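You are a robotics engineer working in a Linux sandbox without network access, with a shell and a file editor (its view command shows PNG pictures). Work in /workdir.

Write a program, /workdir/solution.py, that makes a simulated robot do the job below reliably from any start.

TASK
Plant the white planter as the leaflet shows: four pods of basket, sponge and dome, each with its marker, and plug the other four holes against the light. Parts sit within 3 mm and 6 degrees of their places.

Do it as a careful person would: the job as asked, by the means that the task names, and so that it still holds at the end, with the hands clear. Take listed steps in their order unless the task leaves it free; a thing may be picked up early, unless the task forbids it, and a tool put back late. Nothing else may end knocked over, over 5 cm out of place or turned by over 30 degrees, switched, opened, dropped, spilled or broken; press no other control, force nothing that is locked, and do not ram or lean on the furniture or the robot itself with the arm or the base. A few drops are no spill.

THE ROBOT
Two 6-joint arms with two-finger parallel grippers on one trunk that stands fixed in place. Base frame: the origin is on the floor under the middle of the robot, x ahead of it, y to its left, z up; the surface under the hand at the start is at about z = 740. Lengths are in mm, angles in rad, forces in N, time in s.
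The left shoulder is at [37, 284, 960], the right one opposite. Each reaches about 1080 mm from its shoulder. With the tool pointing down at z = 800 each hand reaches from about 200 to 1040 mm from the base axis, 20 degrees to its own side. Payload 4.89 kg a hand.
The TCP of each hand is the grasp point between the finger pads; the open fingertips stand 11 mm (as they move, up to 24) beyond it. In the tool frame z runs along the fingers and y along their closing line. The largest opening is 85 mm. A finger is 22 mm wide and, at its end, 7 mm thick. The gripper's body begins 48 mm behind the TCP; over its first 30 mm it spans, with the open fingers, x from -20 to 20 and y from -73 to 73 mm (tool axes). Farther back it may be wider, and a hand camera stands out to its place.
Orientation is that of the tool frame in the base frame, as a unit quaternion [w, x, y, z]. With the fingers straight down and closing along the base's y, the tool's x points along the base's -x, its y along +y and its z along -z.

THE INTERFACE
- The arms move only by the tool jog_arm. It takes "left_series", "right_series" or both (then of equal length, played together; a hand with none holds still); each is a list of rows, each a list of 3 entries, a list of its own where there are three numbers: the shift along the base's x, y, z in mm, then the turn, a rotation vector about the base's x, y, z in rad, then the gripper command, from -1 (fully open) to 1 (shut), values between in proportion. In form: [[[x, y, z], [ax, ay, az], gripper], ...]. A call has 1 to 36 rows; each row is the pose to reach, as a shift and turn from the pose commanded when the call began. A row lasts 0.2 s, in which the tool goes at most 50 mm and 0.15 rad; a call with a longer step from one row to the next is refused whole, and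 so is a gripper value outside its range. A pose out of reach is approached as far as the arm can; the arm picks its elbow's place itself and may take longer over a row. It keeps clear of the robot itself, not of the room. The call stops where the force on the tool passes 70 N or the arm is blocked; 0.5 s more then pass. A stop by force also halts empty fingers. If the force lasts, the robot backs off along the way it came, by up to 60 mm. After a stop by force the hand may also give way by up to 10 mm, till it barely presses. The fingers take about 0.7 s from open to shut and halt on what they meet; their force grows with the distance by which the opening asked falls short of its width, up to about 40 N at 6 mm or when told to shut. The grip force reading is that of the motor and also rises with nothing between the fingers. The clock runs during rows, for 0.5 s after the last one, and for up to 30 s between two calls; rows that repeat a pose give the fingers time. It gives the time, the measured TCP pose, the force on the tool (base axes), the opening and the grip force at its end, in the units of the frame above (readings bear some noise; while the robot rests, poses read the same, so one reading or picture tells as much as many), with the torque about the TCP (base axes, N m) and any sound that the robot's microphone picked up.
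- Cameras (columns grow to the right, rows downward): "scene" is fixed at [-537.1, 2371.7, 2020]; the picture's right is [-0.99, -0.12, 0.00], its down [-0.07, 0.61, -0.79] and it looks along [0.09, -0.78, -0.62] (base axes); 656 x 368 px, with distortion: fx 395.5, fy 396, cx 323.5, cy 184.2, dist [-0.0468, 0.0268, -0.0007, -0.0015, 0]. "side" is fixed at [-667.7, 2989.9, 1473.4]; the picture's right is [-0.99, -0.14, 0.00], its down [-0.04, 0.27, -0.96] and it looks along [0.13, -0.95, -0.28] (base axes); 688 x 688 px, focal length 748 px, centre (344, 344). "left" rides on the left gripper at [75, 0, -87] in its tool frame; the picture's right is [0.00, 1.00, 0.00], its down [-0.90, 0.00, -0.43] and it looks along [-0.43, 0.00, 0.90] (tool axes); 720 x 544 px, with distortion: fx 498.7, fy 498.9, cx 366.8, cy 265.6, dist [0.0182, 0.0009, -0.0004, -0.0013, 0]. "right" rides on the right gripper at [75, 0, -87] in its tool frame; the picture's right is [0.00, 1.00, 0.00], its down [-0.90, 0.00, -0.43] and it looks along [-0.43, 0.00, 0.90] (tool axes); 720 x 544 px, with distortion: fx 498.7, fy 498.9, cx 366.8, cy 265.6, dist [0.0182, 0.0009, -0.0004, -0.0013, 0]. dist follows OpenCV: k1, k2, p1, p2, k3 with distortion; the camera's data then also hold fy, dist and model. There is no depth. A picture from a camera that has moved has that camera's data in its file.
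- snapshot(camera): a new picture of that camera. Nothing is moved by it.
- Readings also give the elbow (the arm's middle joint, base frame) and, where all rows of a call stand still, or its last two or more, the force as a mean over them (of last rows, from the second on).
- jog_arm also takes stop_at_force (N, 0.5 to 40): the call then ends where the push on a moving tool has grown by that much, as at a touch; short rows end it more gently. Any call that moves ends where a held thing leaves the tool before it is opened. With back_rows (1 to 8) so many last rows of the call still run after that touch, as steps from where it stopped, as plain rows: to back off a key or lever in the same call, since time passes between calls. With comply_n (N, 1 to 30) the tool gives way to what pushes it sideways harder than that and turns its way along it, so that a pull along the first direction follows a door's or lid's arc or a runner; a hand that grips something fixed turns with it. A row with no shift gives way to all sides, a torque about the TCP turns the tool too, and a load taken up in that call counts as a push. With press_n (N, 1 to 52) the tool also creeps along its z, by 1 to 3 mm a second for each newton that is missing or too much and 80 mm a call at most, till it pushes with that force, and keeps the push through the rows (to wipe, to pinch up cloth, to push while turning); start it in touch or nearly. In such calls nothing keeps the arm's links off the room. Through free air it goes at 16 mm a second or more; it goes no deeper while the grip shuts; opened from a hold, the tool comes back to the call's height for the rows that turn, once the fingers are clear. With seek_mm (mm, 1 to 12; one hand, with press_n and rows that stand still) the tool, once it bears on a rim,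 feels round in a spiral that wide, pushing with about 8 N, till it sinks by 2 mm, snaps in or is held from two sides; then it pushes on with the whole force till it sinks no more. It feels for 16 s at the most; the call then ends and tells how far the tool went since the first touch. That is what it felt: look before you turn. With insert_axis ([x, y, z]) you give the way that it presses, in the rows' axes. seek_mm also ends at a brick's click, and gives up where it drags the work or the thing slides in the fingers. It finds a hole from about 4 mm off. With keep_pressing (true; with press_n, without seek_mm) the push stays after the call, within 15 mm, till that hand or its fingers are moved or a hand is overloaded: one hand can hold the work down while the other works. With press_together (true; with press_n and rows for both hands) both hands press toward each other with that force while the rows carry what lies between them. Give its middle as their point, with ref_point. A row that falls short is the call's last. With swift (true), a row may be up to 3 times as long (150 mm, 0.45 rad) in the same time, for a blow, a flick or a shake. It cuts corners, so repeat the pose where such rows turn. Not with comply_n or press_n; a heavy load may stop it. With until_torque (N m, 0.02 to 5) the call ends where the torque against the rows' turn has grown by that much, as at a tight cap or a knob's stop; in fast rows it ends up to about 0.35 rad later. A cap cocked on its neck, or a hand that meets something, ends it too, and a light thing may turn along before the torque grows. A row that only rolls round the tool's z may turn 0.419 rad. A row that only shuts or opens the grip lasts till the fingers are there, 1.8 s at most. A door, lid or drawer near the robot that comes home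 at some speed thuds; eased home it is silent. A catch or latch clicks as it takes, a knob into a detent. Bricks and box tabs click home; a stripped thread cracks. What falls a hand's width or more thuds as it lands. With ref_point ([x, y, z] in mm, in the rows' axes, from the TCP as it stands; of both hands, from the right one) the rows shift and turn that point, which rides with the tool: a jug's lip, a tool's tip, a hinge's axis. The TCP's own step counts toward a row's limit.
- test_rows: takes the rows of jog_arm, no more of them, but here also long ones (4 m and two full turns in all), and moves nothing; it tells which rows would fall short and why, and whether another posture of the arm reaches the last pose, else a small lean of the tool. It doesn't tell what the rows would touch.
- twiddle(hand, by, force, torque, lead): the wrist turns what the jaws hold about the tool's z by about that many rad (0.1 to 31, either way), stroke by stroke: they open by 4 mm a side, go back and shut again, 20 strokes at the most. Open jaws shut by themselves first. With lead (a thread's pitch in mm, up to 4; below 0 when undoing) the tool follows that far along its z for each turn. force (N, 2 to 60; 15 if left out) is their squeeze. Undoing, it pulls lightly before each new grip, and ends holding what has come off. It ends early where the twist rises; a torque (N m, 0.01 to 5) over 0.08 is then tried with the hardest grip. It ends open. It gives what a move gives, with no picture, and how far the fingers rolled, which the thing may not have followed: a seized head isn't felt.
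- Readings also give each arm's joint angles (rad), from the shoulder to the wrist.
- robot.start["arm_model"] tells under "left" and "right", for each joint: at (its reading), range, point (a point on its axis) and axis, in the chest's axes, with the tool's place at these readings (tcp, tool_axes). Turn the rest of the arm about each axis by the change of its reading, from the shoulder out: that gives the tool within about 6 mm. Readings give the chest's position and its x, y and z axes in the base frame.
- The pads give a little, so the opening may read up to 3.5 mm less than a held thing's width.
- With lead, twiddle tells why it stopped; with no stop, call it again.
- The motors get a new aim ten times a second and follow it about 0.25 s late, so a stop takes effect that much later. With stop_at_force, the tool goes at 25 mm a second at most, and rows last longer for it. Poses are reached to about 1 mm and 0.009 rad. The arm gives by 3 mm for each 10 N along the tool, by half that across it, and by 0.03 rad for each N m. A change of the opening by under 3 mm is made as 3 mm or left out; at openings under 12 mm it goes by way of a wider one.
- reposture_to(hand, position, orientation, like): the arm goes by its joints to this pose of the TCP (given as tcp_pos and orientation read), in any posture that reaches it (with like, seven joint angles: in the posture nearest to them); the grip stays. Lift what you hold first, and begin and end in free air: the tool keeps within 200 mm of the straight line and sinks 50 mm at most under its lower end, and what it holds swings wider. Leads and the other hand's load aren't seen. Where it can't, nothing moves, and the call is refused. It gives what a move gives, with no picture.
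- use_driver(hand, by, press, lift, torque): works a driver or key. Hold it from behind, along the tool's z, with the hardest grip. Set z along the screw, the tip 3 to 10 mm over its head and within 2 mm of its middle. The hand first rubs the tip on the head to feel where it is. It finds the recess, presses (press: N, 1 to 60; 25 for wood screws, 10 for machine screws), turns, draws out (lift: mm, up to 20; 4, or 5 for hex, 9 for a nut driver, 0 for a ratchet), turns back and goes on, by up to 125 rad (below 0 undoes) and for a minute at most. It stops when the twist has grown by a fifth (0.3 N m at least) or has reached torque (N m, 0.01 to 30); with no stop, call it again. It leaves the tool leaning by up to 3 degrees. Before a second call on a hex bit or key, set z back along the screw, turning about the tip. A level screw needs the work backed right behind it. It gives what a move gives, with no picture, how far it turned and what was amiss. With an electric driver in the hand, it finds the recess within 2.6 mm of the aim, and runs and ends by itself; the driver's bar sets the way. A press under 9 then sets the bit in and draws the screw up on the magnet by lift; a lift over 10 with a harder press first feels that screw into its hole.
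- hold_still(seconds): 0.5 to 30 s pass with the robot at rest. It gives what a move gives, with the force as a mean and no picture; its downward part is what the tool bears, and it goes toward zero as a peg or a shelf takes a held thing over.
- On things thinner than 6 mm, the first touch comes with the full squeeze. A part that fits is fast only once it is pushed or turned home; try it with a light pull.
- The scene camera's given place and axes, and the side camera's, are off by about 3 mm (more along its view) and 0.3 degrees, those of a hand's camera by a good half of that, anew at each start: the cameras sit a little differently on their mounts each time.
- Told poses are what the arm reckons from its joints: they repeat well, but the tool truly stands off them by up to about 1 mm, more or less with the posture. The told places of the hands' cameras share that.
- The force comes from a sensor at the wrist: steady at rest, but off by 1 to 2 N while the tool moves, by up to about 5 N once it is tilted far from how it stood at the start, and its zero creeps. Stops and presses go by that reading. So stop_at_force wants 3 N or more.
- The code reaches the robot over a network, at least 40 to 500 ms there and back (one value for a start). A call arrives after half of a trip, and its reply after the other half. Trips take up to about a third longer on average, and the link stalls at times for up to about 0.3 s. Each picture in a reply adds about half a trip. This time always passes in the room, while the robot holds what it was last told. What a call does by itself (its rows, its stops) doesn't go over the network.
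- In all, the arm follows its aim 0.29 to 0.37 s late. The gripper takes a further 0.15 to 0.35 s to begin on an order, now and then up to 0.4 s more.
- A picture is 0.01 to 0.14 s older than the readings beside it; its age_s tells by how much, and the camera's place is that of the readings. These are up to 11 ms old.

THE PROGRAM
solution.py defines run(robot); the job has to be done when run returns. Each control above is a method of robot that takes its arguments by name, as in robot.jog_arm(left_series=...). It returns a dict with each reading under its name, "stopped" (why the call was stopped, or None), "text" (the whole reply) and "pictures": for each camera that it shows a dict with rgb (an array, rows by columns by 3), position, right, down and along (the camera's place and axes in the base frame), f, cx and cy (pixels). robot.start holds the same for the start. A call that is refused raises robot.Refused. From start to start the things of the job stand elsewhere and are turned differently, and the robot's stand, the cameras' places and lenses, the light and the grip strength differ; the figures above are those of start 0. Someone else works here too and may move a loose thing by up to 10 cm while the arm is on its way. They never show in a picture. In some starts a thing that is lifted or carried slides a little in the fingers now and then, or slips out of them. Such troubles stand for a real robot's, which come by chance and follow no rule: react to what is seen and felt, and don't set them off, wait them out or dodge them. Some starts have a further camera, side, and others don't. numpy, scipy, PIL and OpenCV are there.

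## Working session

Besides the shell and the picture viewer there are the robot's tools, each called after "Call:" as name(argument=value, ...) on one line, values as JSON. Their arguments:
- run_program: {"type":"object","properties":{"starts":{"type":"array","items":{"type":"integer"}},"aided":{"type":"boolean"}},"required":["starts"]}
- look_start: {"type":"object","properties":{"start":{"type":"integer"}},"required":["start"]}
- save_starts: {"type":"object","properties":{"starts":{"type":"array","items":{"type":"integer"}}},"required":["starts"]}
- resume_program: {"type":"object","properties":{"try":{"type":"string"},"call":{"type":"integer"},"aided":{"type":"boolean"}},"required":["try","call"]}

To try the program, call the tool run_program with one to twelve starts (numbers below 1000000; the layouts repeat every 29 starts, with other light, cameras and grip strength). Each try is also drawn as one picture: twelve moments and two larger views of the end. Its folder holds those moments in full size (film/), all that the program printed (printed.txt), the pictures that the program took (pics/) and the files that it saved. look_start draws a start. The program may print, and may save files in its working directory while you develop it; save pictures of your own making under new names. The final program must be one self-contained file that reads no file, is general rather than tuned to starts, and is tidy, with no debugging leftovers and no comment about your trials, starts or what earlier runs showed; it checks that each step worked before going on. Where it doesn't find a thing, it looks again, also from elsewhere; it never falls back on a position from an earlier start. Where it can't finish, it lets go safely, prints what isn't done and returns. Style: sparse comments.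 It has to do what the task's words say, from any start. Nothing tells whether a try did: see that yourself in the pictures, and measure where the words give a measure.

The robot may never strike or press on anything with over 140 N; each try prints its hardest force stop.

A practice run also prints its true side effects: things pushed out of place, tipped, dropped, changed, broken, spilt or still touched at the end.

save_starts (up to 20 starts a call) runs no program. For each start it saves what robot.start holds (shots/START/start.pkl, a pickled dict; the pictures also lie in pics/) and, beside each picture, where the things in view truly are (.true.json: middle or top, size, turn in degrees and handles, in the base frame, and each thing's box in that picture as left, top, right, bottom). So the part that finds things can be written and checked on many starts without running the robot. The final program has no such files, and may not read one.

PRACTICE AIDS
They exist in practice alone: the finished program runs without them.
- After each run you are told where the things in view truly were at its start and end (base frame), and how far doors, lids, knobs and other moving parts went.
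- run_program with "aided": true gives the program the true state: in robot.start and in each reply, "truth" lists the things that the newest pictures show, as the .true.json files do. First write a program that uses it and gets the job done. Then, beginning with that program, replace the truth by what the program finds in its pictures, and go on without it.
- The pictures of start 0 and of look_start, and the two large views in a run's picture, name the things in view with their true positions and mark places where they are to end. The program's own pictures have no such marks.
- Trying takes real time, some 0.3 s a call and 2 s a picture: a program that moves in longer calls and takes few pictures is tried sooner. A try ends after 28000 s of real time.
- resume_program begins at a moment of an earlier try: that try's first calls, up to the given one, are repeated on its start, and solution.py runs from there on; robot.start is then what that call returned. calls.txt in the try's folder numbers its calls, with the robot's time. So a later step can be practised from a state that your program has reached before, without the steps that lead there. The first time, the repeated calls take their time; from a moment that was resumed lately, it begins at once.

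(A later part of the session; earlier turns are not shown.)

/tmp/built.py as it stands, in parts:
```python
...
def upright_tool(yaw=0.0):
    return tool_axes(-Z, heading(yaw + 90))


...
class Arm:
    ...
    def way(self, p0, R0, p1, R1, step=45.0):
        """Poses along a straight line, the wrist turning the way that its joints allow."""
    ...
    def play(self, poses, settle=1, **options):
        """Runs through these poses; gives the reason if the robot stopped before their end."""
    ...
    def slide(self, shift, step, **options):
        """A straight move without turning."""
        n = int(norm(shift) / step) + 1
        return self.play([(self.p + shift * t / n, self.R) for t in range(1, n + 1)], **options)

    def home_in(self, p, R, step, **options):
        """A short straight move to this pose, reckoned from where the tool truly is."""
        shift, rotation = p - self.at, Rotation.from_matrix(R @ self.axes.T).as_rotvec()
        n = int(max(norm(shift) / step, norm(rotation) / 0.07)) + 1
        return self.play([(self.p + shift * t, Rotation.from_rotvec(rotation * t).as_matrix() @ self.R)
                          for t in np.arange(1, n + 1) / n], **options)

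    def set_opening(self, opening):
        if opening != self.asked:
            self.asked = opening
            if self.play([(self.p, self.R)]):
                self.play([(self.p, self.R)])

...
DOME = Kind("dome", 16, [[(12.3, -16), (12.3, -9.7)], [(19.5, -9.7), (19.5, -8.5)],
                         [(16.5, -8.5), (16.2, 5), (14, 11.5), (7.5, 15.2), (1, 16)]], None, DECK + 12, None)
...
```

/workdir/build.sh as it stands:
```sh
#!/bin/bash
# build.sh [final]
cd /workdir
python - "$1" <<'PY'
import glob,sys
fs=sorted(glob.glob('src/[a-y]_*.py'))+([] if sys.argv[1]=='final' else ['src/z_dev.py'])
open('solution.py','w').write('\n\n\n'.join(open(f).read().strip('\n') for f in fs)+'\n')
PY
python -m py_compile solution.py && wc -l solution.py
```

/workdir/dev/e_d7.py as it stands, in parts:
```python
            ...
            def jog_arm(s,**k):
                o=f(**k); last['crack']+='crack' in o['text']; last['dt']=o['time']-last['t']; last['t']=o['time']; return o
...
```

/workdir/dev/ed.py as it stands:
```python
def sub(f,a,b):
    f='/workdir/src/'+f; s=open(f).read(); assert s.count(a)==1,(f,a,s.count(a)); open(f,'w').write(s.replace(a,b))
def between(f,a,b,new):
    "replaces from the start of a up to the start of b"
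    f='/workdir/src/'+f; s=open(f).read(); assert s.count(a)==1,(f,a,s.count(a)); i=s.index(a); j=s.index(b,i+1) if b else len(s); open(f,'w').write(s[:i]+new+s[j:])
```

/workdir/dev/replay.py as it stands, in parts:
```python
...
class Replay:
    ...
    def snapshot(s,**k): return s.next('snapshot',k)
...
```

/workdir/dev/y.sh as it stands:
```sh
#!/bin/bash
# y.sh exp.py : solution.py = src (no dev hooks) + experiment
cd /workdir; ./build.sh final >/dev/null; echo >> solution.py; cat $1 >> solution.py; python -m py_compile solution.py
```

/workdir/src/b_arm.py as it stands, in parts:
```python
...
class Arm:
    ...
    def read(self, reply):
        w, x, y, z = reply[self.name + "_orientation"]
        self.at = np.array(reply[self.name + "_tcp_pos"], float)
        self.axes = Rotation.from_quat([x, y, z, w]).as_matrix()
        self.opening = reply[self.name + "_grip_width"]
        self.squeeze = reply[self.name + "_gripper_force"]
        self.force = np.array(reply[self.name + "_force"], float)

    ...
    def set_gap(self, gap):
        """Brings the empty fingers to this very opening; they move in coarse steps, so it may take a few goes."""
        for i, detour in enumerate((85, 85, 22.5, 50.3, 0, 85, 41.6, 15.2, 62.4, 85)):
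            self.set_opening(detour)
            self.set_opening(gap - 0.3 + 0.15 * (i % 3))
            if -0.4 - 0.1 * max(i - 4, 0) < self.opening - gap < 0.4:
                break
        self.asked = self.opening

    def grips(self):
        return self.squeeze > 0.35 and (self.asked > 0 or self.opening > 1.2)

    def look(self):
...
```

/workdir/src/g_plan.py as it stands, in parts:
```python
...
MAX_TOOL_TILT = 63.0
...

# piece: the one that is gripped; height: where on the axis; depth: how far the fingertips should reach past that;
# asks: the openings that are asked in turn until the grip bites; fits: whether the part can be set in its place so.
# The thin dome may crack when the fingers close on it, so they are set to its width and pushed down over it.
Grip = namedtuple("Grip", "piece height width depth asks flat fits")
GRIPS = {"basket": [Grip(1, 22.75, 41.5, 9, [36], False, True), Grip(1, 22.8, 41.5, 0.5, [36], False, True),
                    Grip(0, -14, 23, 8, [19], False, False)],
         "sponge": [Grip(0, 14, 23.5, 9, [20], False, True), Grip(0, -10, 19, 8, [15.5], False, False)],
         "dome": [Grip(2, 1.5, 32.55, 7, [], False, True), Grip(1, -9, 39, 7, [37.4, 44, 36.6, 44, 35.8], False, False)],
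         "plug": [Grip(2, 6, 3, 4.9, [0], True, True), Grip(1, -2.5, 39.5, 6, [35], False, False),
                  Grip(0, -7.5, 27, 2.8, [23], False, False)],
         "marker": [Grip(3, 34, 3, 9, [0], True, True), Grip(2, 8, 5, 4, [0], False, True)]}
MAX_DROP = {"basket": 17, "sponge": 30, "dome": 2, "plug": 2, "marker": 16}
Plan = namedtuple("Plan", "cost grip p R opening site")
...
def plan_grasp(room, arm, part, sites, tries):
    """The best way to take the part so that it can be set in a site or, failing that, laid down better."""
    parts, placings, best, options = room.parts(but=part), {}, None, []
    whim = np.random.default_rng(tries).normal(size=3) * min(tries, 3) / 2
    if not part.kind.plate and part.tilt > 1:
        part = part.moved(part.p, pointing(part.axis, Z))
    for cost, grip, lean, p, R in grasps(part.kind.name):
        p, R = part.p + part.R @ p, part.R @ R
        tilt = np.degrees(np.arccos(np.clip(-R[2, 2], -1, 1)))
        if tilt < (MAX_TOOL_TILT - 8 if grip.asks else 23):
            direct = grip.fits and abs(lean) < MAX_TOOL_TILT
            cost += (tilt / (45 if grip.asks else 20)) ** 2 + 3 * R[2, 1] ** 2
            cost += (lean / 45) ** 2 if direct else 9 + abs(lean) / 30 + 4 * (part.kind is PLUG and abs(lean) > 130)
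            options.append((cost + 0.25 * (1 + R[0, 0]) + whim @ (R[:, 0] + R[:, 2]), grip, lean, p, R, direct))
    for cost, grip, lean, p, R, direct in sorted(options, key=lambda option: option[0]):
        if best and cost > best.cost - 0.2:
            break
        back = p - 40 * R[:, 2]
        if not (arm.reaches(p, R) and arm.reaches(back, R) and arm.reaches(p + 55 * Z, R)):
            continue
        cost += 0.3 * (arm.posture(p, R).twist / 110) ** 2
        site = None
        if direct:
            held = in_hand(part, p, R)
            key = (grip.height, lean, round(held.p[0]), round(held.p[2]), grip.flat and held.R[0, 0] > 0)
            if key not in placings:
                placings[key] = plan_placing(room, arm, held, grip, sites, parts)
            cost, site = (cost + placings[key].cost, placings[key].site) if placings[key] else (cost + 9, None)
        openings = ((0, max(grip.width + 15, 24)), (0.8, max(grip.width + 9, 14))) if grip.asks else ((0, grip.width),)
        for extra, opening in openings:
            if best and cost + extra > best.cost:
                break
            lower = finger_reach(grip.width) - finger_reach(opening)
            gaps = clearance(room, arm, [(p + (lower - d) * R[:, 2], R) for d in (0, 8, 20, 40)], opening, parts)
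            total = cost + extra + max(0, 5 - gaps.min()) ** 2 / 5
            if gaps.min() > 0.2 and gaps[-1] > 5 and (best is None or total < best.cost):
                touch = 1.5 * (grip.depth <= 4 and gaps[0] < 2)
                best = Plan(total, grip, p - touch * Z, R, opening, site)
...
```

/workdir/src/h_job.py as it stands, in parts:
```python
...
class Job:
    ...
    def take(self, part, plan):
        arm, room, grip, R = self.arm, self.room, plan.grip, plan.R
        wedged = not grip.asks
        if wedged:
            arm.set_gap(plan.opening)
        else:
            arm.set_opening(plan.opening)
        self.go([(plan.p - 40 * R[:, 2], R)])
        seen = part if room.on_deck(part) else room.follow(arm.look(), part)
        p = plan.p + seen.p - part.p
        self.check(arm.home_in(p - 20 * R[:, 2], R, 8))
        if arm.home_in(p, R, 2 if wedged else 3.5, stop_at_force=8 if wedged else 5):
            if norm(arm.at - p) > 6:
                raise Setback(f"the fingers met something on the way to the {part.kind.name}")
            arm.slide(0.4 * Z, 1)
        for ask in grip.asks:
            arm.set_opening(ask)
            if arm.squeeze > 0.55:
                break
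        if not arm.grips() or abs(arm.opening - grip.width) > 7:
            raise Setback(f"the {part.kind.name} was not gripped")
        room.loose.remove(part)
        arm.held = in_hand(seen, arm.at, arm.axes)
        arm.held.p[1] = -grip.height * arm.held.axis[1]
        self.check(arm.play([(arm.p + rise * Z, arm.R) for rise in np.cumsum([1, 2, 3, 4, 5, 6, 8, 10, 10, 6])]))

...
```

```bash
cd /workdir && for r in 026_start104 026_start119 027_start106 027_start124; do echo == $r; grep -n -E "dome|w39 " runs/$r/dev.txt | grep -v -E "scan|look_around|in_place" | cut -c1-150 | head -12; done; ls runs/026_start104/pics | wc -l
```

```text
== 026_start104
76:[243 561] examine dome [675.2, -250.3, 765.0] t0 az0 m0.19  | true d[0.2, -0.3, 0.0] t0 y-94
81:[258 593] release dome [715.8, -33.0, 844.3] t0 az93 m0.00 F [0.2, 0.2, 0.1] w33.6
82:[265 608] examine dome [747.1, -254.8, 765.0] t0 az0 m0.14  | true d[0.1, -0.8, 0.0] t0 y-94
87:[278 636] release dome [769.8, -111.9, 843.8] t0 az-76 m0.00 F [0.2, -0.3, 0.9] w33.2
88:[284 648] examine dome [818.5, -259.2, 765.0] t0 az0 m0.05 
93:[296 674] release dome [787.9, 31.3, 844.7] t0 az-163 m0.00 F [0.0, -0.1, 0.5] w33.2
94:[302 686] examine dome [613.9, -144.4, 756.0] t178 az-34 m0.12  | true d[-0.1, -0.4, 0.0] t180 y-99
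95:[302 686] plan c15.5 w39 open54 tool tilt 32 lean 150 twist -3 site None 0.2s
97:[313 711] release dome [564.2, 0.0, 760.0] t90 az90 m0.00 F [-0.5, 1.4, 2.7] w36.8
98:[320 730] examine dome [566.8, 1.7, 755.3] t100 az-98 m0.18  | true d[0.8, -4.3, -1.7] t110 y174
101:[326 743] >> Trying again: the fingers met something on the way to the dome
103:[338 767] examine dome [565.6, 7.5, 757.6] t51 az62 m0.13  | true d[2.6, -0.5, 0.6] t110 y-169
== 026_start119
71:[220 541] examine dome [644.1, -249.1, 765.0] t0 az0 m0.08  | true d[0.1, -0.1, 0.0] t0 y-64
76:[232 570] release dome [697.7, -64.0, 843.7] t0 az116 m0.00 F [-0.2, 0.8, -1.1] w33.5
77:[239 585] examine dome [745.2, -243.8, 765.0] t0 az0 m0.12  | true d[0.2, 0.2, 0.0] t0 y-90
82:[254 619] release dome [774.7, -120.4, 843.8] t0 az6 m0.00 F [-0.1, 0.0, 0.1] w33.5
83:[260 632] examine dome [817.1, -244.0, 765.0] t0 az0 m0.05 
88:[272 662] release dome [664.5, 75.8, 844.3] t0 az-94 m0.00 F [-0.1, -0.1, -0.9] w33.5
89:[278 674] examine dome [568.3, -119.1, 757.3] t112 az-96 m0.07  | true d[0.3, -0.1, 0.3] t110 y-170
90:[278 674] plan c13.5 w39 open54 tool tilt 32 lean 80 twist 77 site None 0.2s
92:[289 705] release dome [567.7, -150.0, 763.0] t20 az-60 m0.00 F [-0.9, 2.3, -0.2] w37.2
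93:[295 720] examine dome [561.9, -141.5, 756.0] t0 az0 m0.12  | true d[0.9, -0.5, 0.0] t0 y165
98:[307 748] release dome [742.5, 19.9, 844.0] t1 az-172 m0.00 F [0.3, 0.7, -1.6] w33.5
255:[963 2438] >> Set but not confirmed: the dome at hole 1
== 027_start106
6:[38 84] odd dome [562.5, -190.5, 756.0] t0 az0 m0.10
7:[46 102] odd dome [408.6, -117.6, 757.6] t100 az-99 m0.13
== 027_start124
368
```

```bash
cd /workdir && cat > dev/e_d8.py <<'E'
def run(robot):
    out=[]; g=lambda a:1-a/42.5; import collections
    try:
        side='left'; arm=Arm(robot,side); t=[0]
        def rows(R):
            o=robot.jog_arm(**{side+'_series':[[[0,0,0],[0,0,r],g(a)] for r,a in R]}); dt=o['time']-t[0]; t[0]=o['time']; return o[side+'_grip_width'],dt
        C=collections.Counter()
        for i in range(200):
            rows([(0,45)]); w=rows([(0,35.3)])[0]; v,dt=rows([(0,w-2.1)]*2); C[round(v-w)]+=1
            if round(v-w)!=-3: out.append('odd %.1f %.1f dt%.1f'%(w,v,dt))
        out.append(str(C))
        for name,R in (('plain',[(0,37.5),(0,37.5)]),('still',[(0,37.5),(0,38.9),(0,38.9)]),('1',[(.02,37.5),(0,38.9),(0,38.9)]),('2',[(.02,37.5),(.04,37.5),(.02,38.9),(0,38.9),(0,38.9)]),('3',[(.02,37.5),(.04,37.5),(.06,37.5),(.04,38.9),(.02,38.9),(0,38.9),(0,38.9)])):
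            L=[]
            for i in range(14):
                w=rows([(0,50)])[0]; L.append('%.1f>%.1f(%.1f)'%(w,*rows(R)))
            out.append(name+' '+' '.join(L))
    finally: open('out.txt','w').write('\n'.join(out)+'\n')
E
dev/y.sh dev/e_d8.py
```

```text
(no output)
```

Call:
run_program(starts=[142])

```text
start 142: the program ran to its end; ended at 962 s after 740 calls; force stops 0; side effects: none; picture: runs/037_start142/film.png
truly, at the start (base frame, mm): white planter middle [702.0, 11.0, 787.0], turned -79.0 degrees; pod basket middle [496.0, 188.0, 755.0], turned 167.0 degrees; sown peat sponge middle [489.0, 349.0, 750.0], turned -92.0 degrees; pod dome middle [507.0, -165.0, 756.0], turned -108.0 degrees; hole plug middle [543.0, -335.0, 759.0], turned -90.0 degrees; pod basket middle [623.0, 251.0, 773.0], turned -90.0 degrees; sown peat sponge middle [603.0, 386.0, 750.0], turned 180.0 degrees; pod dome middle [600.0, -235.0, 765.0], turned -113.0 degrees; hole plug middle [615.0, -334.0, 759.0], turned -65.0 degrees; dill marker middle [615.0, -401.0, 794.0], turned -90.0 degrees; pod basket middle [695.0, 251.0, 773.0], turned -90.0 degrees; sown peat sponge middle [695.0, 326.0, 768.0], turned -90.0 degrees; pod dome middle [686.0, -261.0, 765.0], turned -90.0 degrees; hole plug middle [687.0, -334.0, 759.0], turned -40.0 degrees; thyme marker middle [687.0, -401.0, 794.0], turned -90.0 degrees; pod basket middle [767.0, 251.0, 773.0], turned -90.0 degrees
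truly, at the end (base frame, mm): white planter middle [702.0, 11.0, 787.0], turned -79.0 degrees; pod basket middle [496.0, 188.0, 755.0], turned 167.0 degrees; sown peat sponge middle [489.0, 349.0, 750.0], turned -92.0 degrees; pod dome middle [507.0, -165.0, 756.0], turned -108.0 degrees; hole plug middle [543.0, -335.0, 759.0], turned -90.0 degrees; pod basket middle [623.0, 251.0, 773.0], turned -90.0 degrees; sown peat sponge middle [603.0, 386.0, 750.0], turned 180.0 degrees; pod dome middle [600.0, -235.0, 765.0], turned -113.0 degrees; hole plug middle [615.0, -334.0, 759.0], turned -65.0 degrees; dill marker middle [615.0, -401.0, 794.0], turned -90.0 degrees; pod basket middle [695.0, 251.0, 773.0], turned -90.0 degrees; sown peat sponge middle [695.0, 326.0, 768.0], turned -90.0 degrees; pod dome middle [686.0, -261.0, 765.0], turned -90.0 degrees; hole plug middle [687.0, -334.0, 759.0], turned -40.0 degrees; thyme marker middle [687.0, -401.0, 794.0], turned -90.0 degrees; pod basket middle [767.0, 251.0, 773.0], turned -90.0 degrees
```

```bash
cd /workdir && cat runs/037*/out.txt
```

```text
odd 35.3 35.3 dt1.1
odd 35.3 35.3 dt1.0
odd 35.3 35.3 dt1.1
odd 35.3 35.3 dt1.1
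odd 35.3 35.3 dt1.1
odd 35.3 35.3 dt1.1
odd 35.3 35.3 dt1.1
odd 35.3 35.3 dt1.1
odd 35.3 35.3 dt1.1
odd 35.3 35.3 dt1.0
odd 35.3 35.3 dt1.1
odd 35.3 35.3 dt1.1
odd 35.3 35.3 dt1.1
odd 35.3 35.3 dt1.1
odd 35.3 35.3 dt1.1
odd 35.3 35.3 dt1.1
odd 35.3 35.3 dt1.0
odd 35.3 35.3 dt1.1
odd 35.3 35.3 dt1.1
odd 35.3 35.3 dt1.1
odd 35.3 35.3 dt1.1
odd 35.3 35.3 dt1.1
odd 35.3 35.3 dt1.1
odd 35.3 35.3 dt1.1
odd 35.3 35.3 dt1.1
odd 35.3 35.3 dt1.1
odd 35.3 35.3 dt1.1
odd 35.3 35.3 dt1.0
odd 35.3 35.3 dt1.1
odd 35.3 35.3 dt1.1
odd 35.3 35.3 dt1.1
odd 35.3 35.3 dt1.1
odd 35.3 35.3 dt1.1
odd 35.3 35.3 dt1.1
odd 35.3 35.3 dt1.0
odd 35.3 35.3 dt1.1
odd 35.3 35.3 dt1.1
odd 35.3 35.3 dt1.1
odd 35.3 35.3 dt1.1
odd 35.3 35.3 dt1.1
odd 35.3 35.3 dt1.1
odd 35.3 35.3 dt1.1
odd 35.3 35.3 dt1.1
odd 35.3 35.3 dt1.1
odd 35.3 35.3 dt1.1
odd 35.3 35.3 dt1.1
odd 35.3 35.3 dt1.1
odd 35.3 35.3 dt1.1
odd 35.3 35.3 dt1.1
odd 35.3 35.3 dt1.0
odd 35.3 35.3 dt1.1
odd 35.3 35.3 dt1.1
odd 35.3 35.3 dt1.1
odd 35.3 35.3 dt1.1
odd 35.3 35.3 dt1.1
odd 35.3 35.3 dt1.1
odd 35.3 35.3 dt1.1
odd 35.3 35.3 dt1.1
odd 35.3 35.3 dt1.2
odd 35.3 35.3 dt1.1
odd 35.3 35.3 dt1.1
odd 35.3 35.3 dt1.1
odd 35.3 35.3 dt1.1
odd 35.3 35.3 dt1.1
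odd 35.3 35.3 dt1.1
odd 35.3 35.3 dt1.1
odd 35.3 35.3 dt1.1
odd 35.3 35.3 dt1.1
odd 35.3 35.3 dt1.1
odd 35.3 35.3 dt1.1
odd 35.3 35.3 dt1.1
odd 35.3 35.3 dt1.1
odd 35.3 35.3 dt1.1
odd 35.3 35.3 dt1.1
odd 35.3 35.3 dt1.2
odd 35.3 35.3 dt1.1
odd 35.3 35.3 dt1.1
odd 35.3 35.3 dt1.1
odd 36.1 36.1 dt1.1
odd 36.1 36.1 dt1.2
odd 36.1 36.1 dt1.1
odd 36.1 36.1 dt1.1
odd 36.1 36.1 dt1.1
odd 36.1 36.1 dt1.2
odd 36.1 36.1 dt1.1
odd 36.1 36.1 dt1.1
odd 36.1 36.1 dt1.1
odd 36.1 36.1 dt1.1
odd 36.1 36.1 dt1.1
odd 36.1 36.1 dt1.1
odd 36.1 36.1 dt1.1
odd 36.1 36.1 dt1.1
odd 35.7 35.7 dt1.1
odd 35.7 35.7 dt1.1
odd 35.7 35.7 dt1.0
odd 35.7 35.7 dt1.1
odd 35.7 35.7 dt1.1
odd 35.7 35.7 dt1.1
odd 35.7 35.7 dt1.1
odd 35.7 35.7 dt1.1
odd 35.7 35.7 dt1.1
odd 35.7 35.7 dt1.1
odd 35.7 35.7 dt1.1
odd 35.7 35.7 dt1.1
odd 35.7 35.7 dt1.1
odd 35.7 35.7 dt1.1
odd 35.7 35.7 dt1.1
odd 35.7 35.7 dt1.1
odd 35.7 35.7 dt1.1
odd 35.7 35.7 dt1.1
odd 35.7 35.7 dt1.1
odd 35.7 35.7 dt1.2
odd 35.7 35.7 dt1.1
odd 35.7 35.7 dt1.1
odd 35.7 35.7 dt1.1
odd 35.7 35.7 dt1.1
odd 35.7 35.7 dt1.1
odd 35.7 35.7 dt1.1
odd 35.7 35.7 dt1.1
odd 35.7 35.7 dt1.1
odd 35.3 35.3 dt1.1
odd 35.3 35.3 dt1.1
odd 35.3 35.3 dt1.1
odd 35.3 35.3 dt1.1
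odd 35.3 35.3 dt1.1
odd 35.3 35.3 dt1.1
odd 35.3 35.3 dt1.2
odd 35.3 35.3 dt1.1
odd 35.3 35.3 dt1.1
odd 35.3 35.3 dt1.1
odd 35.3 35.3 dt1.1
odd 35.3 35.3 dt1.1
odd 35.3 35.3 dt1.1
odd 35.3 35.3 dt1.1
odd 35.3 35.3 dt1.1
odd 35.3 35.3 dt1.1
odd 35.3 35.3 dt1.1
odd 35.3 35.3 dt1.1
odd 35.3 35.3 dt1.0
odd 35.3 35.3 dt1.1
odd 35.3 35.3 dt1.1
odd 35.3 35.3 dt1.1
odd 35.3 35.3 dt1.1
odd 35.3 35.3 dt1.1
odd 35.3 35.3 dt1.2
odd 35.3 35.3 dt1.1
odd 35.3 35.3 dt1.1
odd 35.3 35.3 dt1.1
odd 35.3 35.3 dt1.1
odd 35.3 35.3 dt1.1
odd 35.3 35.3 dt1.1
odd 35.3 35.3 dt1.1
odd 35.3 35.3 dt1.1
odd 35.3 35.3 dt1.0
odd 35.3 35.3 dt1.1
odd 35.3 35.3 dt1.1
odd 35.3 35.3 dt1.1
odd 35.3 35.3 dt1.1
odd 35.3 35.3 dt1.1
odd 35.3 35.3 dt1.1
Counter({0: 160, -3: 40})
plain 50.2>38.0(1.5) 50.2>38.0(1.5) 50.2>38.0(1.5) 50.2>38.0(1.8) 50.2>38.0(1.5) 50.2>38.0(1.5) 50.2>38.0(1.5) 50.2>38.0(1.9) 50.2>38.0(1.5) 50.2>38.0(1.5) 50.2>38.0(1.5) 50.2>38.0(1.5) 50.2>38.0(1.5) 50.2>38.0(1.6)
still 50.2>38.0(1.7) 50.2>38.0(1.7) 50.2>38.0(1.5) 50.2>38.0(1.7) 50.2>38.0(1.7) 50.2>38.0(1.7) 50.2>38.0(1.8) 50.2>38.0(1.7) 50.2>38.0(1.7) 50.2>38.0(1.5) 50.2>38.0(1.7) 50.2>38.0(1.7) 50.2>38.0(1.7) 50.2>38.0(1.9)
1 50.2>39.1(1.9) 50.2>39.1(1.9) 50.2>39.1(1.3) 50.2>39.1(1.3) 50.2>39.1(1.3) 50.2>39.1(1.3) 50.2>39.1(2.0) 50.5>39.1(2.0) 50.5>39.1(1.9) 50.5>39.1(1.3) 50.5>39.1(1.3) 50.5>39.1(1.3) 50.5>39.5(1.9) 50.5>39.5(1.3)
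2 50.5>39.1(1.7) 50.2>38.8(1.7) 50.2>39.5(1.7) 50.5>37.6(1.7) 50.5>37.6(1.7) 50.5>39.1(1.7) 50.2>38.8(1.7) 49.8>37.6(1.7) 49.8>39.1(2.3) 50.5>38.8(1.7) 50.2>38.0(1.7) 50.2>38.8(1.7) 50.9>37.6(1.7) 50.9>37.6(1.7)
3 50.9>37.6(2.1) 50.9>37.6(2.1) 50.9>37.6(2.1) 50.9>37.6(2.1) 50.9>37.6(2.1) 50.9>37.6(2.1) 50.9>37.6(2.1) 50.9>37.6(2.1) 50.9>37.6(2.0) 50.9>37.6(2.1) 50.9>37.6(2.1) 50.9>37.6(2.1) 50.9>37.6(2.1) 50.9>37.6(2.1)
```

```bash
cd /workdir && cat > dev/e_d9.py <<'E'
def run(robot):
    out=[]; rng=np.random.default_rng(1); import collections
    try:
        arm=Arm(robot,'right')
        arm.play(arm.way(arm.p,arm.R,np.array([560,-280,1100.]),upright_tool()))
        T=robot.snapshot(camera='right')['truth']; T=T['things'] if isinstance(T,dict) else T
        last={'crack':0,'t':0,'dt':0}; f=robot.jog_arm
        class R:
            Refused=robot.Refused
            def jog_arm(s,**k):
                o=f(**k); last['crack']+='crack' in o['text']; last['dt']=o['time']-last['t']; last['t']=o['time']; return o
        arm.robot=R()
        for k,t in enumerate([t for t in T if t['name']=='pod dome' and t['tilt']<2 and t['centre'][2]<760]):
            c=np.array(t['centre']); last['crack']=0; ev=0; S=collections.defaultdict(list)
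            arm.asked=54.; arm.play(arm.way(arm.p,arm.R,c+80*Z,upright_tool()),settle=2); out.append('dome %s'%c)
            for i in range(120):
                R0=upright_tool(rng.uniform(-20,20)); e=np.r_[rng.normal(size=2)*.9,0]
                arm.set_opening(float(rng.choice([54,85,48]))); arm.set_opening(54.)
                arm.home_in(c+e+(23-13)*Z,R0,8); L=[]
                for ask in (38.4,44,37.9,44,37.3):
                    arm.set_opening(ask); L.append('%.1f:%.1f/%.1f(%.1f)'%(ask,arm.opening,arm.squeeze,last['dt']))
                    if ask<44 and arm.squeeze>.8: break
                S[ask].append((arm.opening,arm.squeeze,last['dt']))
                ev=abs(arm.opening-38.4)>.9 or last['crack'] or arm.squeeze>5.5
                c=c+e*[0,1,0]*.9
                if ev: out.append('%d '%i+' '.join(L)+'!'*last['crack']); break
            for a,v in S.items(): out.append('ask %.1f n%d '%(a,len(v))+str(np.percentile(v,[0,10,50,90,100],axis=0).T.round(1).tolist()))
            arm.set_opening(54.); arm.slide(60*Z,20)
    finally: open('out.txt','w').write('\n'.join(out)+'\n')
E
dev/y.sh dev/e_d9.py
```

```text
(no output)
```

Call:
run_program(starts=[142,113], aided=true)

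```text
start 142: the program ran to its end; ended at 22 s after 14 calls; force stops 0; side effects: pl dome broken; picture: runs/038_start142/film.png
truly, at the start (base frame, mm): white planter middle [702.0, 11.0, 787.0], turned -79.0 degrees; pod basket middle [496.0, 188.0, 755.0], turned 167.0 degrees; sown peat sponge middle [489.0, 349.0, 750.0], turned -92.0 degrees; pod dome middle [507.0, -165.0, 756.0], turned -108.0 degrees; hole plug middle [543.0, -335.0, 759.0], turned -90.0 degrees; pod basket middle [623.0, 251.0, 773.0], turned -90.0 degrees; sown peat sponge middle [603.0, 386.0, 750.0], turned 180.0 degrees; pod dome middle [600.0, -235.0, 765.0], turned -113.0 degrees; hole plug middle [615.0, -334.0, 759.0], turned -65.0 degrees; dill marker middle [615.0, -401.0, 794.0], turned -90.0 degrees; pod basket middle [695.0, 251.0, 773.0], turned -90.0 degrees; sown peat sponge middle [695.0, 326.0, 768.0], turned -90.0 degrees; pod dome middle [686.0, -261.0, 765.0], turned -90.0 degrees; hole plug middle [687.0, -334.0, 759.0], turned -40.0 degrees; thyme marker middle [687.0, -401.0, 794.0], turned -90.0 degrees; pod basket middle [767.0, 251.0, 773.0], turned -90.0 degrees
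truly, at the end (base frame, mm): white planter middle [702.0, 11.0, 787.0], turned -79.0 degrees; pod basket middle [496.0, 188.0, 755.0], turned 167.0 degrees; sown peat sponge middle [489.0, 349.0, 750.0], turned -92.0 degrees; pod dome middle [507.0, -165.0, 756.0], turned -108.0 degrees; pod basket middle [623.0, 251.0, 773.0], turned -90.0 degrees; sown peat sponge middle [603.0, 386.0, 750.0], turned 180.0 degrees; pod dome middle [600.0, -235.0, 765.0], turned -113.0 degrees; pod basket middle [695.0, 251.0, 773.0], turned -90.0 degrees; sown peat sponge middle [695.0, 326.0, 768.0], turned -90.0 degrees; pod basket middle [767.0, 251.0, 773.0], turned -90.0 degrees; sown peat sponge middle [767.0, 326.0, 768.0], turned -90.0 degrees; pod dome middle [756.0, -232.0, 765.0], turned -66.0 degrees; dome board middle [651.0, -326.0, 759.0], turned -90.0 degrees; basket board middle [659.0, 286.0, 752.0], turned -90.0 degrees

start 113: the program ran to its end; ended at 25 s after 14 calls; force stops 0; side effects: none; picture: runs/038_start113/film.png
truly, at the start (base frame, mm): white planter middle [702.0, 11.0, 787.0], turned -79.0 degrees; pod basket middle [496.0, 188.0, 755.0], turned 167.0 degrees; sown peat sponge middle [489.0, 349.0, 750.0], turned -92.0 degrees; pod dome middle [507.0, -166.0, 756.0], turned -108.0 degrees; hole plug middle [543.0, -335.0, 759.0], turned -90.0 degrees; basil marker middle [543.0, -402.0, 794.0], turned -90.0 degrees; pod basket middle [623.0, 251.0, 773.0], turned -90.0 degrees; sown peat sponge middle [603.0, 385.0, 750.0], turned 180.0 degrees; pod dome middle [600.0, -235.0, 765.0], turned -113.0 degrees; hole plug middle [615.0, -335.0, 759.0], turned -65.0 degrees; dill marker middle [615.0, -402.0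, 794.0], turned -90.0 degrees; pod basket middle [695.0, 251.0, 773.0], turned -90.0 degrees; sown peat sponge middle [695.0, 326.0, 768.0], turned -90.0 degrees; pod dome middle [686.0, -261.0, 765.0], turned -90.0 degrees; hole plug middle [687.0, -334.0, 759.0], turned -40.0 degrees; thyme marker middle [687.0, -401.0, 794.0], turned -90.0 degrees
truly, at the end (base frame, mm): white planter middle [702.0, 11.0, 787.0], turned -79.0 degrees; pod basket middle [496.0, 188.0, 755.0], turned 167.0 degrees; sown peat sponge middle [489.0, 349.0, 750.0], turned -92.0 degrees; pod dome middle [507.0, -166.0, 756.0], turned -108.0 degrees; hole plug middle [543.0, -335.0, 759.0], turned -90.0 degrees; pod basket middle [623.0, 251.0, 773.0], turned -90.0 degrees; sown peat sponge middle [603.0, 385.0, 750.0], turned 180.0 degrees; pod dome middle [600.0, -235.0, 765.0], turned -113.0 degrees; hole plug middle [615.0, -335.0, 759.0], turned -65.0 degrees; pod basket middle [695.0, 251.0, 773.0], turned -90.0 degrees; sown peat sponge middle [695.0, 326.0, 768.0], turned -90.0 degrees; pod dome middle [686.0, -261.0, 765.0], turned -90.0 degrees; hole plug middle [687.0, -334.0, 759.0], turned -40.0 degrees; pod basket middle [767.0, 251.0, 773.0], turned -90.0 degrees; sown peat sponge middle [767.0, 326.0, 768.0], turned -90.0 degrees; pod dome middle [756.0, -233.0, 765.0], turned -66.0 degrees
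```

```bash
cd /workdir && cat runs/038*/out.txt | head -30
```

```text
dome [ 507. -166.  756.]
0 38.4:38.4/0.2(1.8) 44.0:44.4/0.1(1.7) 37.9:38.9/0.4(1.7) 44.0:43.6/0.0(1.6) 37.3:36.8/0.1(1.3)
ask 37.3 n1 [[36.8, 36.8, 36.8, 36.8, 36.8], [0.1, 0.1, 0.1, 0.1, 0.1], [1.3, 1.3, 1.3, 1.3, 1.3]]
dome [ 507. -165.  756.]
0 38.4:38.4/0.8(1.5) 44.0:44.5/0.1(1.5) 37.9:38.8/0.7(1.5) 44.0:43.7/0.0(1.6) 37.3:36.5/0.1(1.2)!
ask 37.3 n1 [[36.5, 36.5, 36.5, 36.5, 36.5], [0.1, 0.1, 0.1, 0.1, 0.1], [1.2, 1.2, 1.2, 1.2, 1.2]]
```

```bash
cd /workdir/dev && python - <<'E'
from ed import *
sub('b_arm.py','''        self.asked = self.opening

    def grips(self):
        return self.squeeze > 0.35 and (self.asked > 0 or self.opening > 1.2)
''','''        self.ease()

    def ease(self):
        """Asks for a little more than the fingers have: that moves nothing, but keeps them from pressing harder."""
        self.asked = self.opening + 1.1

    def grips(self):
        for _ in range(3):
            if self.squeeze < 0.35:
                self.read(self.robot.hold_still(seconds=0.5))
        return self.squeeze > 0.35 and (self.asked > 0 or self.opening > 1.2)
''')
sub('g_plan.py','''Grip(2, 1.5, 32.55, 7, [], False, True), Grip(1, -9, 39, 7, [37.4, 44, 36.6, 44, 35.8], False, False)''','''Grip(2, 1.5, 32.4, 7, [], False, True), Grip(1, -9, 38.8, 7, [40.8, 38.2], False, False)''')
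sub('g_plan.py','''# asks: the openings that are asked in turn until the grip bites; fits: whether the part can be set in its place so.
# The thin dome may crack when the fingers close on it, so they are set to its width and pushed down over it.''','''# asks: the openings that are asked in turn; fits: whether the part can be set in its place so.
# The thin dome cracks in a firm grip, so the fingers are set a little under its width and pushed down over it.''')
sub('h_job.py','''        if wedged:
            arm.set_gap(plan.opening)''','''        if part.kind is DOME:
            arm.set_gap(plan.opening)''')
sub('h_job.py','''            arm.set_opening(ask)
            if arm.squeeze > 0.55:
                break
''','''            arm.set_opening(ask)
''')
E
cd .. && cat > dev/e_d9.py <<'E'
def run(robot):
    out=[]; rng=np.random.default_rng(1); import collections
    try:
        arm=Arm(robot,'right')
        arm.play(arm.way(arm.p,arm.R,np.array([560,-280,1100.]),upright_tool()))
        T=robot.snapshot(camera='right')['truth']; T=T['things'] if isinstance(T,dict) else T
        last={'crack':0,'t':0,'dt':0}; f=robot.jog_arm
        class R:
            Refused=robot.Refused; hold_still=robot.hold_still
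            def jog_arm(s,**k):
                o=f(**k); last['crack']+='crack' in o['text']; last['dt']=o['time']-last['t']; last['t']=o['time']; return o
        arm.robot=R()
        for k,t in enumerate([t for t in T if t['name']=='pod dome' and t['tilt']<2 and t['centre'][2]<760]):
            c=np.array(t['centre']); last['crack']=0; ev=0; S=collections.defaultdict(list)
            arm.asked=54.; arm.play(arm.way(arm.p,arm.R,c+80*Z,upright_tool()),settle=2); out.append('dome %s'%c)
            for i in range(70):
                R0=upright_tool(rng.uniform(-20,20)); e=np.r_[rng.normal(size=2)*.9,0]
                arm.home_in(c+e+(23+20)*Z,R0,12); arm.set_gap((53.8,47.8)[i%2]); w0=arm.opening
                arm.home_in(c+e+(23-13)*Z,R0,8); L=[]
                for ask in (40.8,38.2):
                    w1=arm.opening; arm.set_opening(ask); L.append('%.1f:%.1f/%.1f(%.1f)'%(ask,arm.opening,arm.squeeze,last['dt']))
                S[w1].append((arm.opening,arm.squeeze))
                ev=abs(arm.opening-38.4)>1.2 and arm.opening<40 or last['crack'] or arm.squeeze>5.5
                c=c+e*[0,1,0]*.9
                if ev: out.append('%d '%i+' '.join(L)+'!'*last['crack']); break
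                arm.set_opening(50.)
            for a,v in sorted(S.items()): out.append('from %.1f n%d '%(a,len(v))+str(np.percentile(v,[0,10,50,90,100],axis=0).T.round(1).tolist()))
            arm.set_opening(54.); arm.slide(60*Z,20)
    finally: open('out.txt','w').write('\n'.join(out)+'\n')
E
dev/y.sh dev/e_d9.py
```

```text
(no output)
```

Call:
run_program(starts=[142,113], aided=true)

```text
start 142: the program ran to its end; ended at 1572 s after 963 calls; force stops 0; side effects: none; picture: runs/039_start142/film.png
truly, at the start (base frame, mm): white planter middle [702.0, 11.0, 787.0], turned -79.0 degrees; pod basket middle [496.0, 188.0, 755.0], turned 167.0 degrees; sown peat sponge middle [489.0, 349.0, 750.0], turned -92.0 degrees; pod dome middle [507.0, -165.0, 756.0], turned -108.0 degrees; hole plug middle [543.0, -335.0, 759.0], turned -90.0 degrees; pod basket middle [623.0, 251.0, 773.0], turned -90.0 degrees; sown peat sponge middle [603.0, 386.0, 750.0], turned 180.0 degrees; pod dome middle [600.0, -235.0, 765.0], turned -113.0 degrees; hole plug middle [615.0, -334.0, 759.0], turned -65.0 degrees; dill marker middle [615.0, -401.0, 794.0], turned -90.0 degrees; pod basket middle [695.0, 251.0, 773.0], turned -90.0 degrees; sown peat sponge middle [695.0, 326.0, 768.0], turned -90.0 degrees; pod dome middle [686.0, -261.0, 765.0], turned -90.0 degrees; hole plug middle [687.0, -334.0, 759.0], turned -40.0 degrees; thyme marker middle [687.0, -401.0, 794.0], turned -90.0 degrees; pod basket middle [767.0, 251.0, 773.0], turned -90.0 degrees
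truly, at the end (base frame, mm): white planter middle [702.0, 11.0, 787.0], turned -79.0 degrees; pod basket middle [496.0, 188.0, 755.0], turned 167.0 degrees; sown peat sponge middle [489.0, 349.0, 750.0], turned -92.0 degrees; pod dome middle [509.0, -177.0, 756.0], turned -113.0 degrees; hole plug middle [543.0, -335.0, 759.0], turned -90.0 degrees; pod basket middle [623.0, 251.0, 773.0], turned -90.0 degrees; sown peat sponge middle [603.0, 386.0, 750.0], turned 180.0 degrees; pod dome middle [600.0, -235.0, 765.0], turned -113.0 degrees; pod basket middle [695.0, 251.0, 773.0], turned -90.0 degrees; sown peat sponge middle [695.0, 326.0, 768.0], turned -90.0 degrees; pod basket middle [767.0, 251.0, 773.0], turned -90.0 degrees; sown peat sponge middle [767.0, 326.0, 768.0], turned -90.0 degrees; pod dome middle [756.0, -232.0, 765.0], turned -66.0 degrees; dome board middle [651.0, -326.0, 759.0], turned -90.0 degrees; basket board middle [659.0, 286.0, 752.0], turned -90.0 degrees

start 113: the program ran to its end; ended at 1767 s after 947 calls; force stops 0; side effects: none; picture: runs/039_start113/film.png
truly, at the start (base frame, mm): white planter middle [702.0, 11.0, 787.0], turned -79.0 degrees; pod basket middle [496.0, 188.0, 755.0], turned 167.0 degrees; sown peat sponge middle [489.0, 349.0, 750.0], turned -92.0 degrees; pod dome middle [507.0, -166.0, 756.0], turned -108.0 degrees; hole plug middle [543.0, -335.0, 759.0], turned -90.0 degrees; basil marker middle [543.0, -402.0, 794.0], turned -90.0 degrees; pod basket middle [623.0, 251.0, 773.0], turned -90.0 degrees; sown peat sponge middle [603.0, 385.0, 750.0], turned 180.0 degrees; pod dome middle [600.0, -235.0, 765.0], turned -113.0 degrees; hole plug middle [615.0, -335.0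, 759.0], turned -65.0 degrees; dill marker middle [615.0, -402.0, 794.0], turned -90.0 degrees; pod basket middle [695.0, 251.0, 773.0], turned -90.0 degrees; sown peat sponge middle [695.0, 326.0, 768.0], turned -90.0 degrees; pod dome middle [686.0, -261.0, 765.0], turned -90.0 degrees; hole plug middle [687.0, -334.0, 759.0], turned -40.0 degrees; thyme marker middle [687.0, -401.0, 794.0], turned -90.0 degrees
truly, at the end (base frame, mm): white planter middle [702.0, 11.0, 787.0], turned -79.0 degrees; pod basket middle [496.0, 188.0, 755.0], turned 167.0 degrees; sown peat sponge middle [489.0, 349.0, 750.0], turned -92.0 degrees; pod dome middle [509.0, -178.0, 756.0], turned -107.0 degrees; hole plug middle [543.0, -335.0, 759.0], turned -90.0 degrees; pod basket middle [623.0, 251.0, 773.0], turned -90.0 degrees; sown peat sponge middle [603.0, 385.0, 750.0], turned 180.0 degrees; pod dome middle [600.0, -235.0, 765.0], turned -113.0 degrees; hole plug middle [615.0, -335.0, 759.0], turned -65.0 degrees; pod basket middle [695.0, 251.0, 773.0], turned -90.0 degrees; sown peat sponge middle [695.0, 326.0, 768.0], turned -90.0 degrees; pod dome middle [686.0, -261.0, 765.0], turned -90.0 degrees; hole plug middle [687.0, -334.0, 759.0], turned -40.0 degrees; pod basket middle [767.0, 251.0, 773.0], turned -90.0 degrees; sown peat sponge middle [767.0, 326.0, 768.0], turned -90.0 degrees; pod dome middle [756.0, -233.0, 765.0], turned -66.0 degrees
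```

```bash
cd /workdir && cat runs/039*/out.txt | head -30
```

```text
dome [ 507. -166.  756.]
from 40.4 n10 [[37.9, 37.9, 38.2, 38.4, 38.4], [0.7, 0.7, 1.0, 1.5, 1.9]]
from 40.8 n26 [[37.9, 37.9, 38.4, 38.4, 38.4], [0.0, 0.2, 0.9, 1.4, 1.6]]
from 41.2 n34 [[38.4, 38.4, 38.4, 38.9, 38.9], [0.1, 0.2, 0.6, 1.0, 1.4]]
dome [ 507. -165.  756.]
from 40.3 n9 [[38.0, 38.0, 38.0, 38.4, 38.4], [0.1, 0.6, 1.0, 1.7, 1.8]]
from 40.7 n29 [[38.0, 38.0, 38.4, 38.4, 38.4], [0.0, 0.2, 0.7, 1.2, 1.6]]
from 41.0 n32 [[38.4, 38.4, 38.4, 38.4, 38.8], [0.0, 0.1, 0.5, 1.0, 1.1]]
```

```bash
cd /workdir/dev && python - <<'E'
from ed import *
between('g_plan.py','# piece: the one that is gripped','MAX_DROP =','''# piece: the one that is gripped; height: where on the axis; depth: how far the fingertips should reach past that;
# ask: the opening to close to; flat: whether it is taken by its faces; fits: whether it can be set in its place so.
# The thin dome cracks in a firm grip, so the fingers are set a little under its width and pushed down over it.
Grip = namedtuple("Grip", "piece height width depth ask flat fits")
GRIPS = {"basket": [Grip(1, 22.75, 41.5, 9, 36, False, True), Grip(1, 22.8, 41.5, 0.5, 36, False, True),
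                    Grip(0, -14, 23, 8, 19, False, False)],
         "sponge": [Grip(0, 14, 23.5, 9, 20, False, True), Grip(0, -10, 19, 8, 15.5, False, False)],
         "dome": [Grip(2, 1.5, 32.4, 7, None, False, True), Grip(1, -9, 38.5, 7, 40.5, False, False)],
         "plug": [Grip(2, 6, 3, 4.9, 0, True, True), Grip(1, -2.5, 39.5, 6, 35, False, False),
                  Grip(0, -7.5, 27, 2.8, 23, False, False)],
         "marker": [Grip(3, 34, 3, 9, 0, True, True), Grip(2, 8, 5, 4, 0, False, True)]}
''')
sub('g_plan.py','''        if tilt < (MAX_TOOL_TILT - 8 if grip.asks else 23):
            direct = grip.fits and abs(lean) < MAX_TOOL_TILT
            cost += (tilt / (45 if grip.asks else 20)) ** 2 + 3 * R[2, 1] ** 2''','''        if tilt < (23 if grip.ask is None else MAX_TOOL_TILT - 8):
            direct = grip.fits and abs(lean) < MAX_TOOL_TILT
            cost += (tilt / (20 if grip.ask is None else 45)) ** 2 + 3 * R[2, 1] ** 2''')
sub('g_plan.py','''        openings = ((0, max(grip.width + 15, 24)), (0.8, max(grip.width + 9, 14))) if grip.asks else ((0, grip.width),)
        for extra, opening in openings:''','''        openings = [(0, max(grip.width + 15, 24)), (0.8, max(grip.width + 9, 14))]
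        for extra, opening in [(0, grip.width)] if grip.ask is None else openings:''')
sub('h_job.py','wedged = not grip.asks','wedged = grip.ask is None')
sub('h_job.py','''        for ask in grip.asks:
            arm.set_opening(ask)
''','''        if not wedged:
            arm.set_opening(grip.ask)
            if part.kind is DOME:
                arm.nip()
''')
sub('b_arm.py','''    def ease(self):''','''    def nip(self):
        """Closes by the least step that the fingers can make."""
        self.set_opening(self.opening - 2.5)
        self.ease()

    def ease(self):''')
E
cd .. && grep -n "asks" src/*.py; grep -n -A3 "^MAX_DROP" src/g_plan.py; ./build.sh; python dev/sum.py 031_start142 2>/dev/null | sed -n 1,1p; grep -n -B6 -A6 "no longer" runs/031_start142/dev.txt | cut -c1-220 | head -40
```

```text
src/e_parts.py:233:    def __init__(self, views, kind, masks=None):
src/e_parts.py:236:        masks = list(zip(views, masks or [~view.hidden for view in views]))
src/e_parts.py:237:        self.edges = {width: [self.edge_field(view, mask, width) for view, mask in masks] for width in (2.2, 1.2)}
99:MAX_DROP = {"basket": 17, "sponge": 30, "dome": 2, "plug": 2, "marker": 16}
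100-Plan = namedtuple("Plan", "cost grip p R opening site")
101-Placing = namedtuple("Placing", "cost site p R")
102-
2029 solution.py
== 031_start142
52-[188 403] took ask20.0 w22.8 f8.0 [ 3.9  0.1 30.6]
53-[191 410] held [ 0. -0. -0.] rot0.0 
54-[193 415] deck [-0.45  0.17  0.  ] 81
55-[195 420] release sponge [674.5, -18.9, 835.4] t0 az123 m0.00 F [-1.3, 1.0, 1.3] w22.8
56-[203 435] examine sponge [602.9, 385.2, 750.6] t82 az91 m0.11 
57-[203 435] plan c4.4 w23.5 open38 tool tilt 42 lean 40 twist 54 site 7 1.8s
58:[206 441] >> Trying again: the sponge is no longer where it was
59-[206 441] searched sponge [603. 384. 748.] 230 lacking 0
60:[215 463] >> Trying again: the sponge is no longer where it was
61-[221 477] look_around left [603. 385. 751.] 8s spon(656,419 t83 m0.11) dome(507,-166 t0 m0.15) plug(686,-335 t0 m0.10) dome(600,-235 t0 m0.09) plug(758,-335 t0 m0.11) plug(543,-335 t0 m0.08) plug(615,-335 t0 m0.08) do
62-[221 477] searched sponge [603. 385. 751.] 230 lacking 0
63-[227 490] examine sponge [656.5, 419.8, 750.1] t85 az88 m0.11 
64-[227 490] plan c4.9 w23.5 open38 tool tilt 45 lean 40 twist 48 site 7 2.2s
65-[234 506] took ask20.0 w22.8 f8.0 [ 4.1  0.1 31.2]
66-[237 512] held [ 0.  0. -0.] rot0.0 
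```

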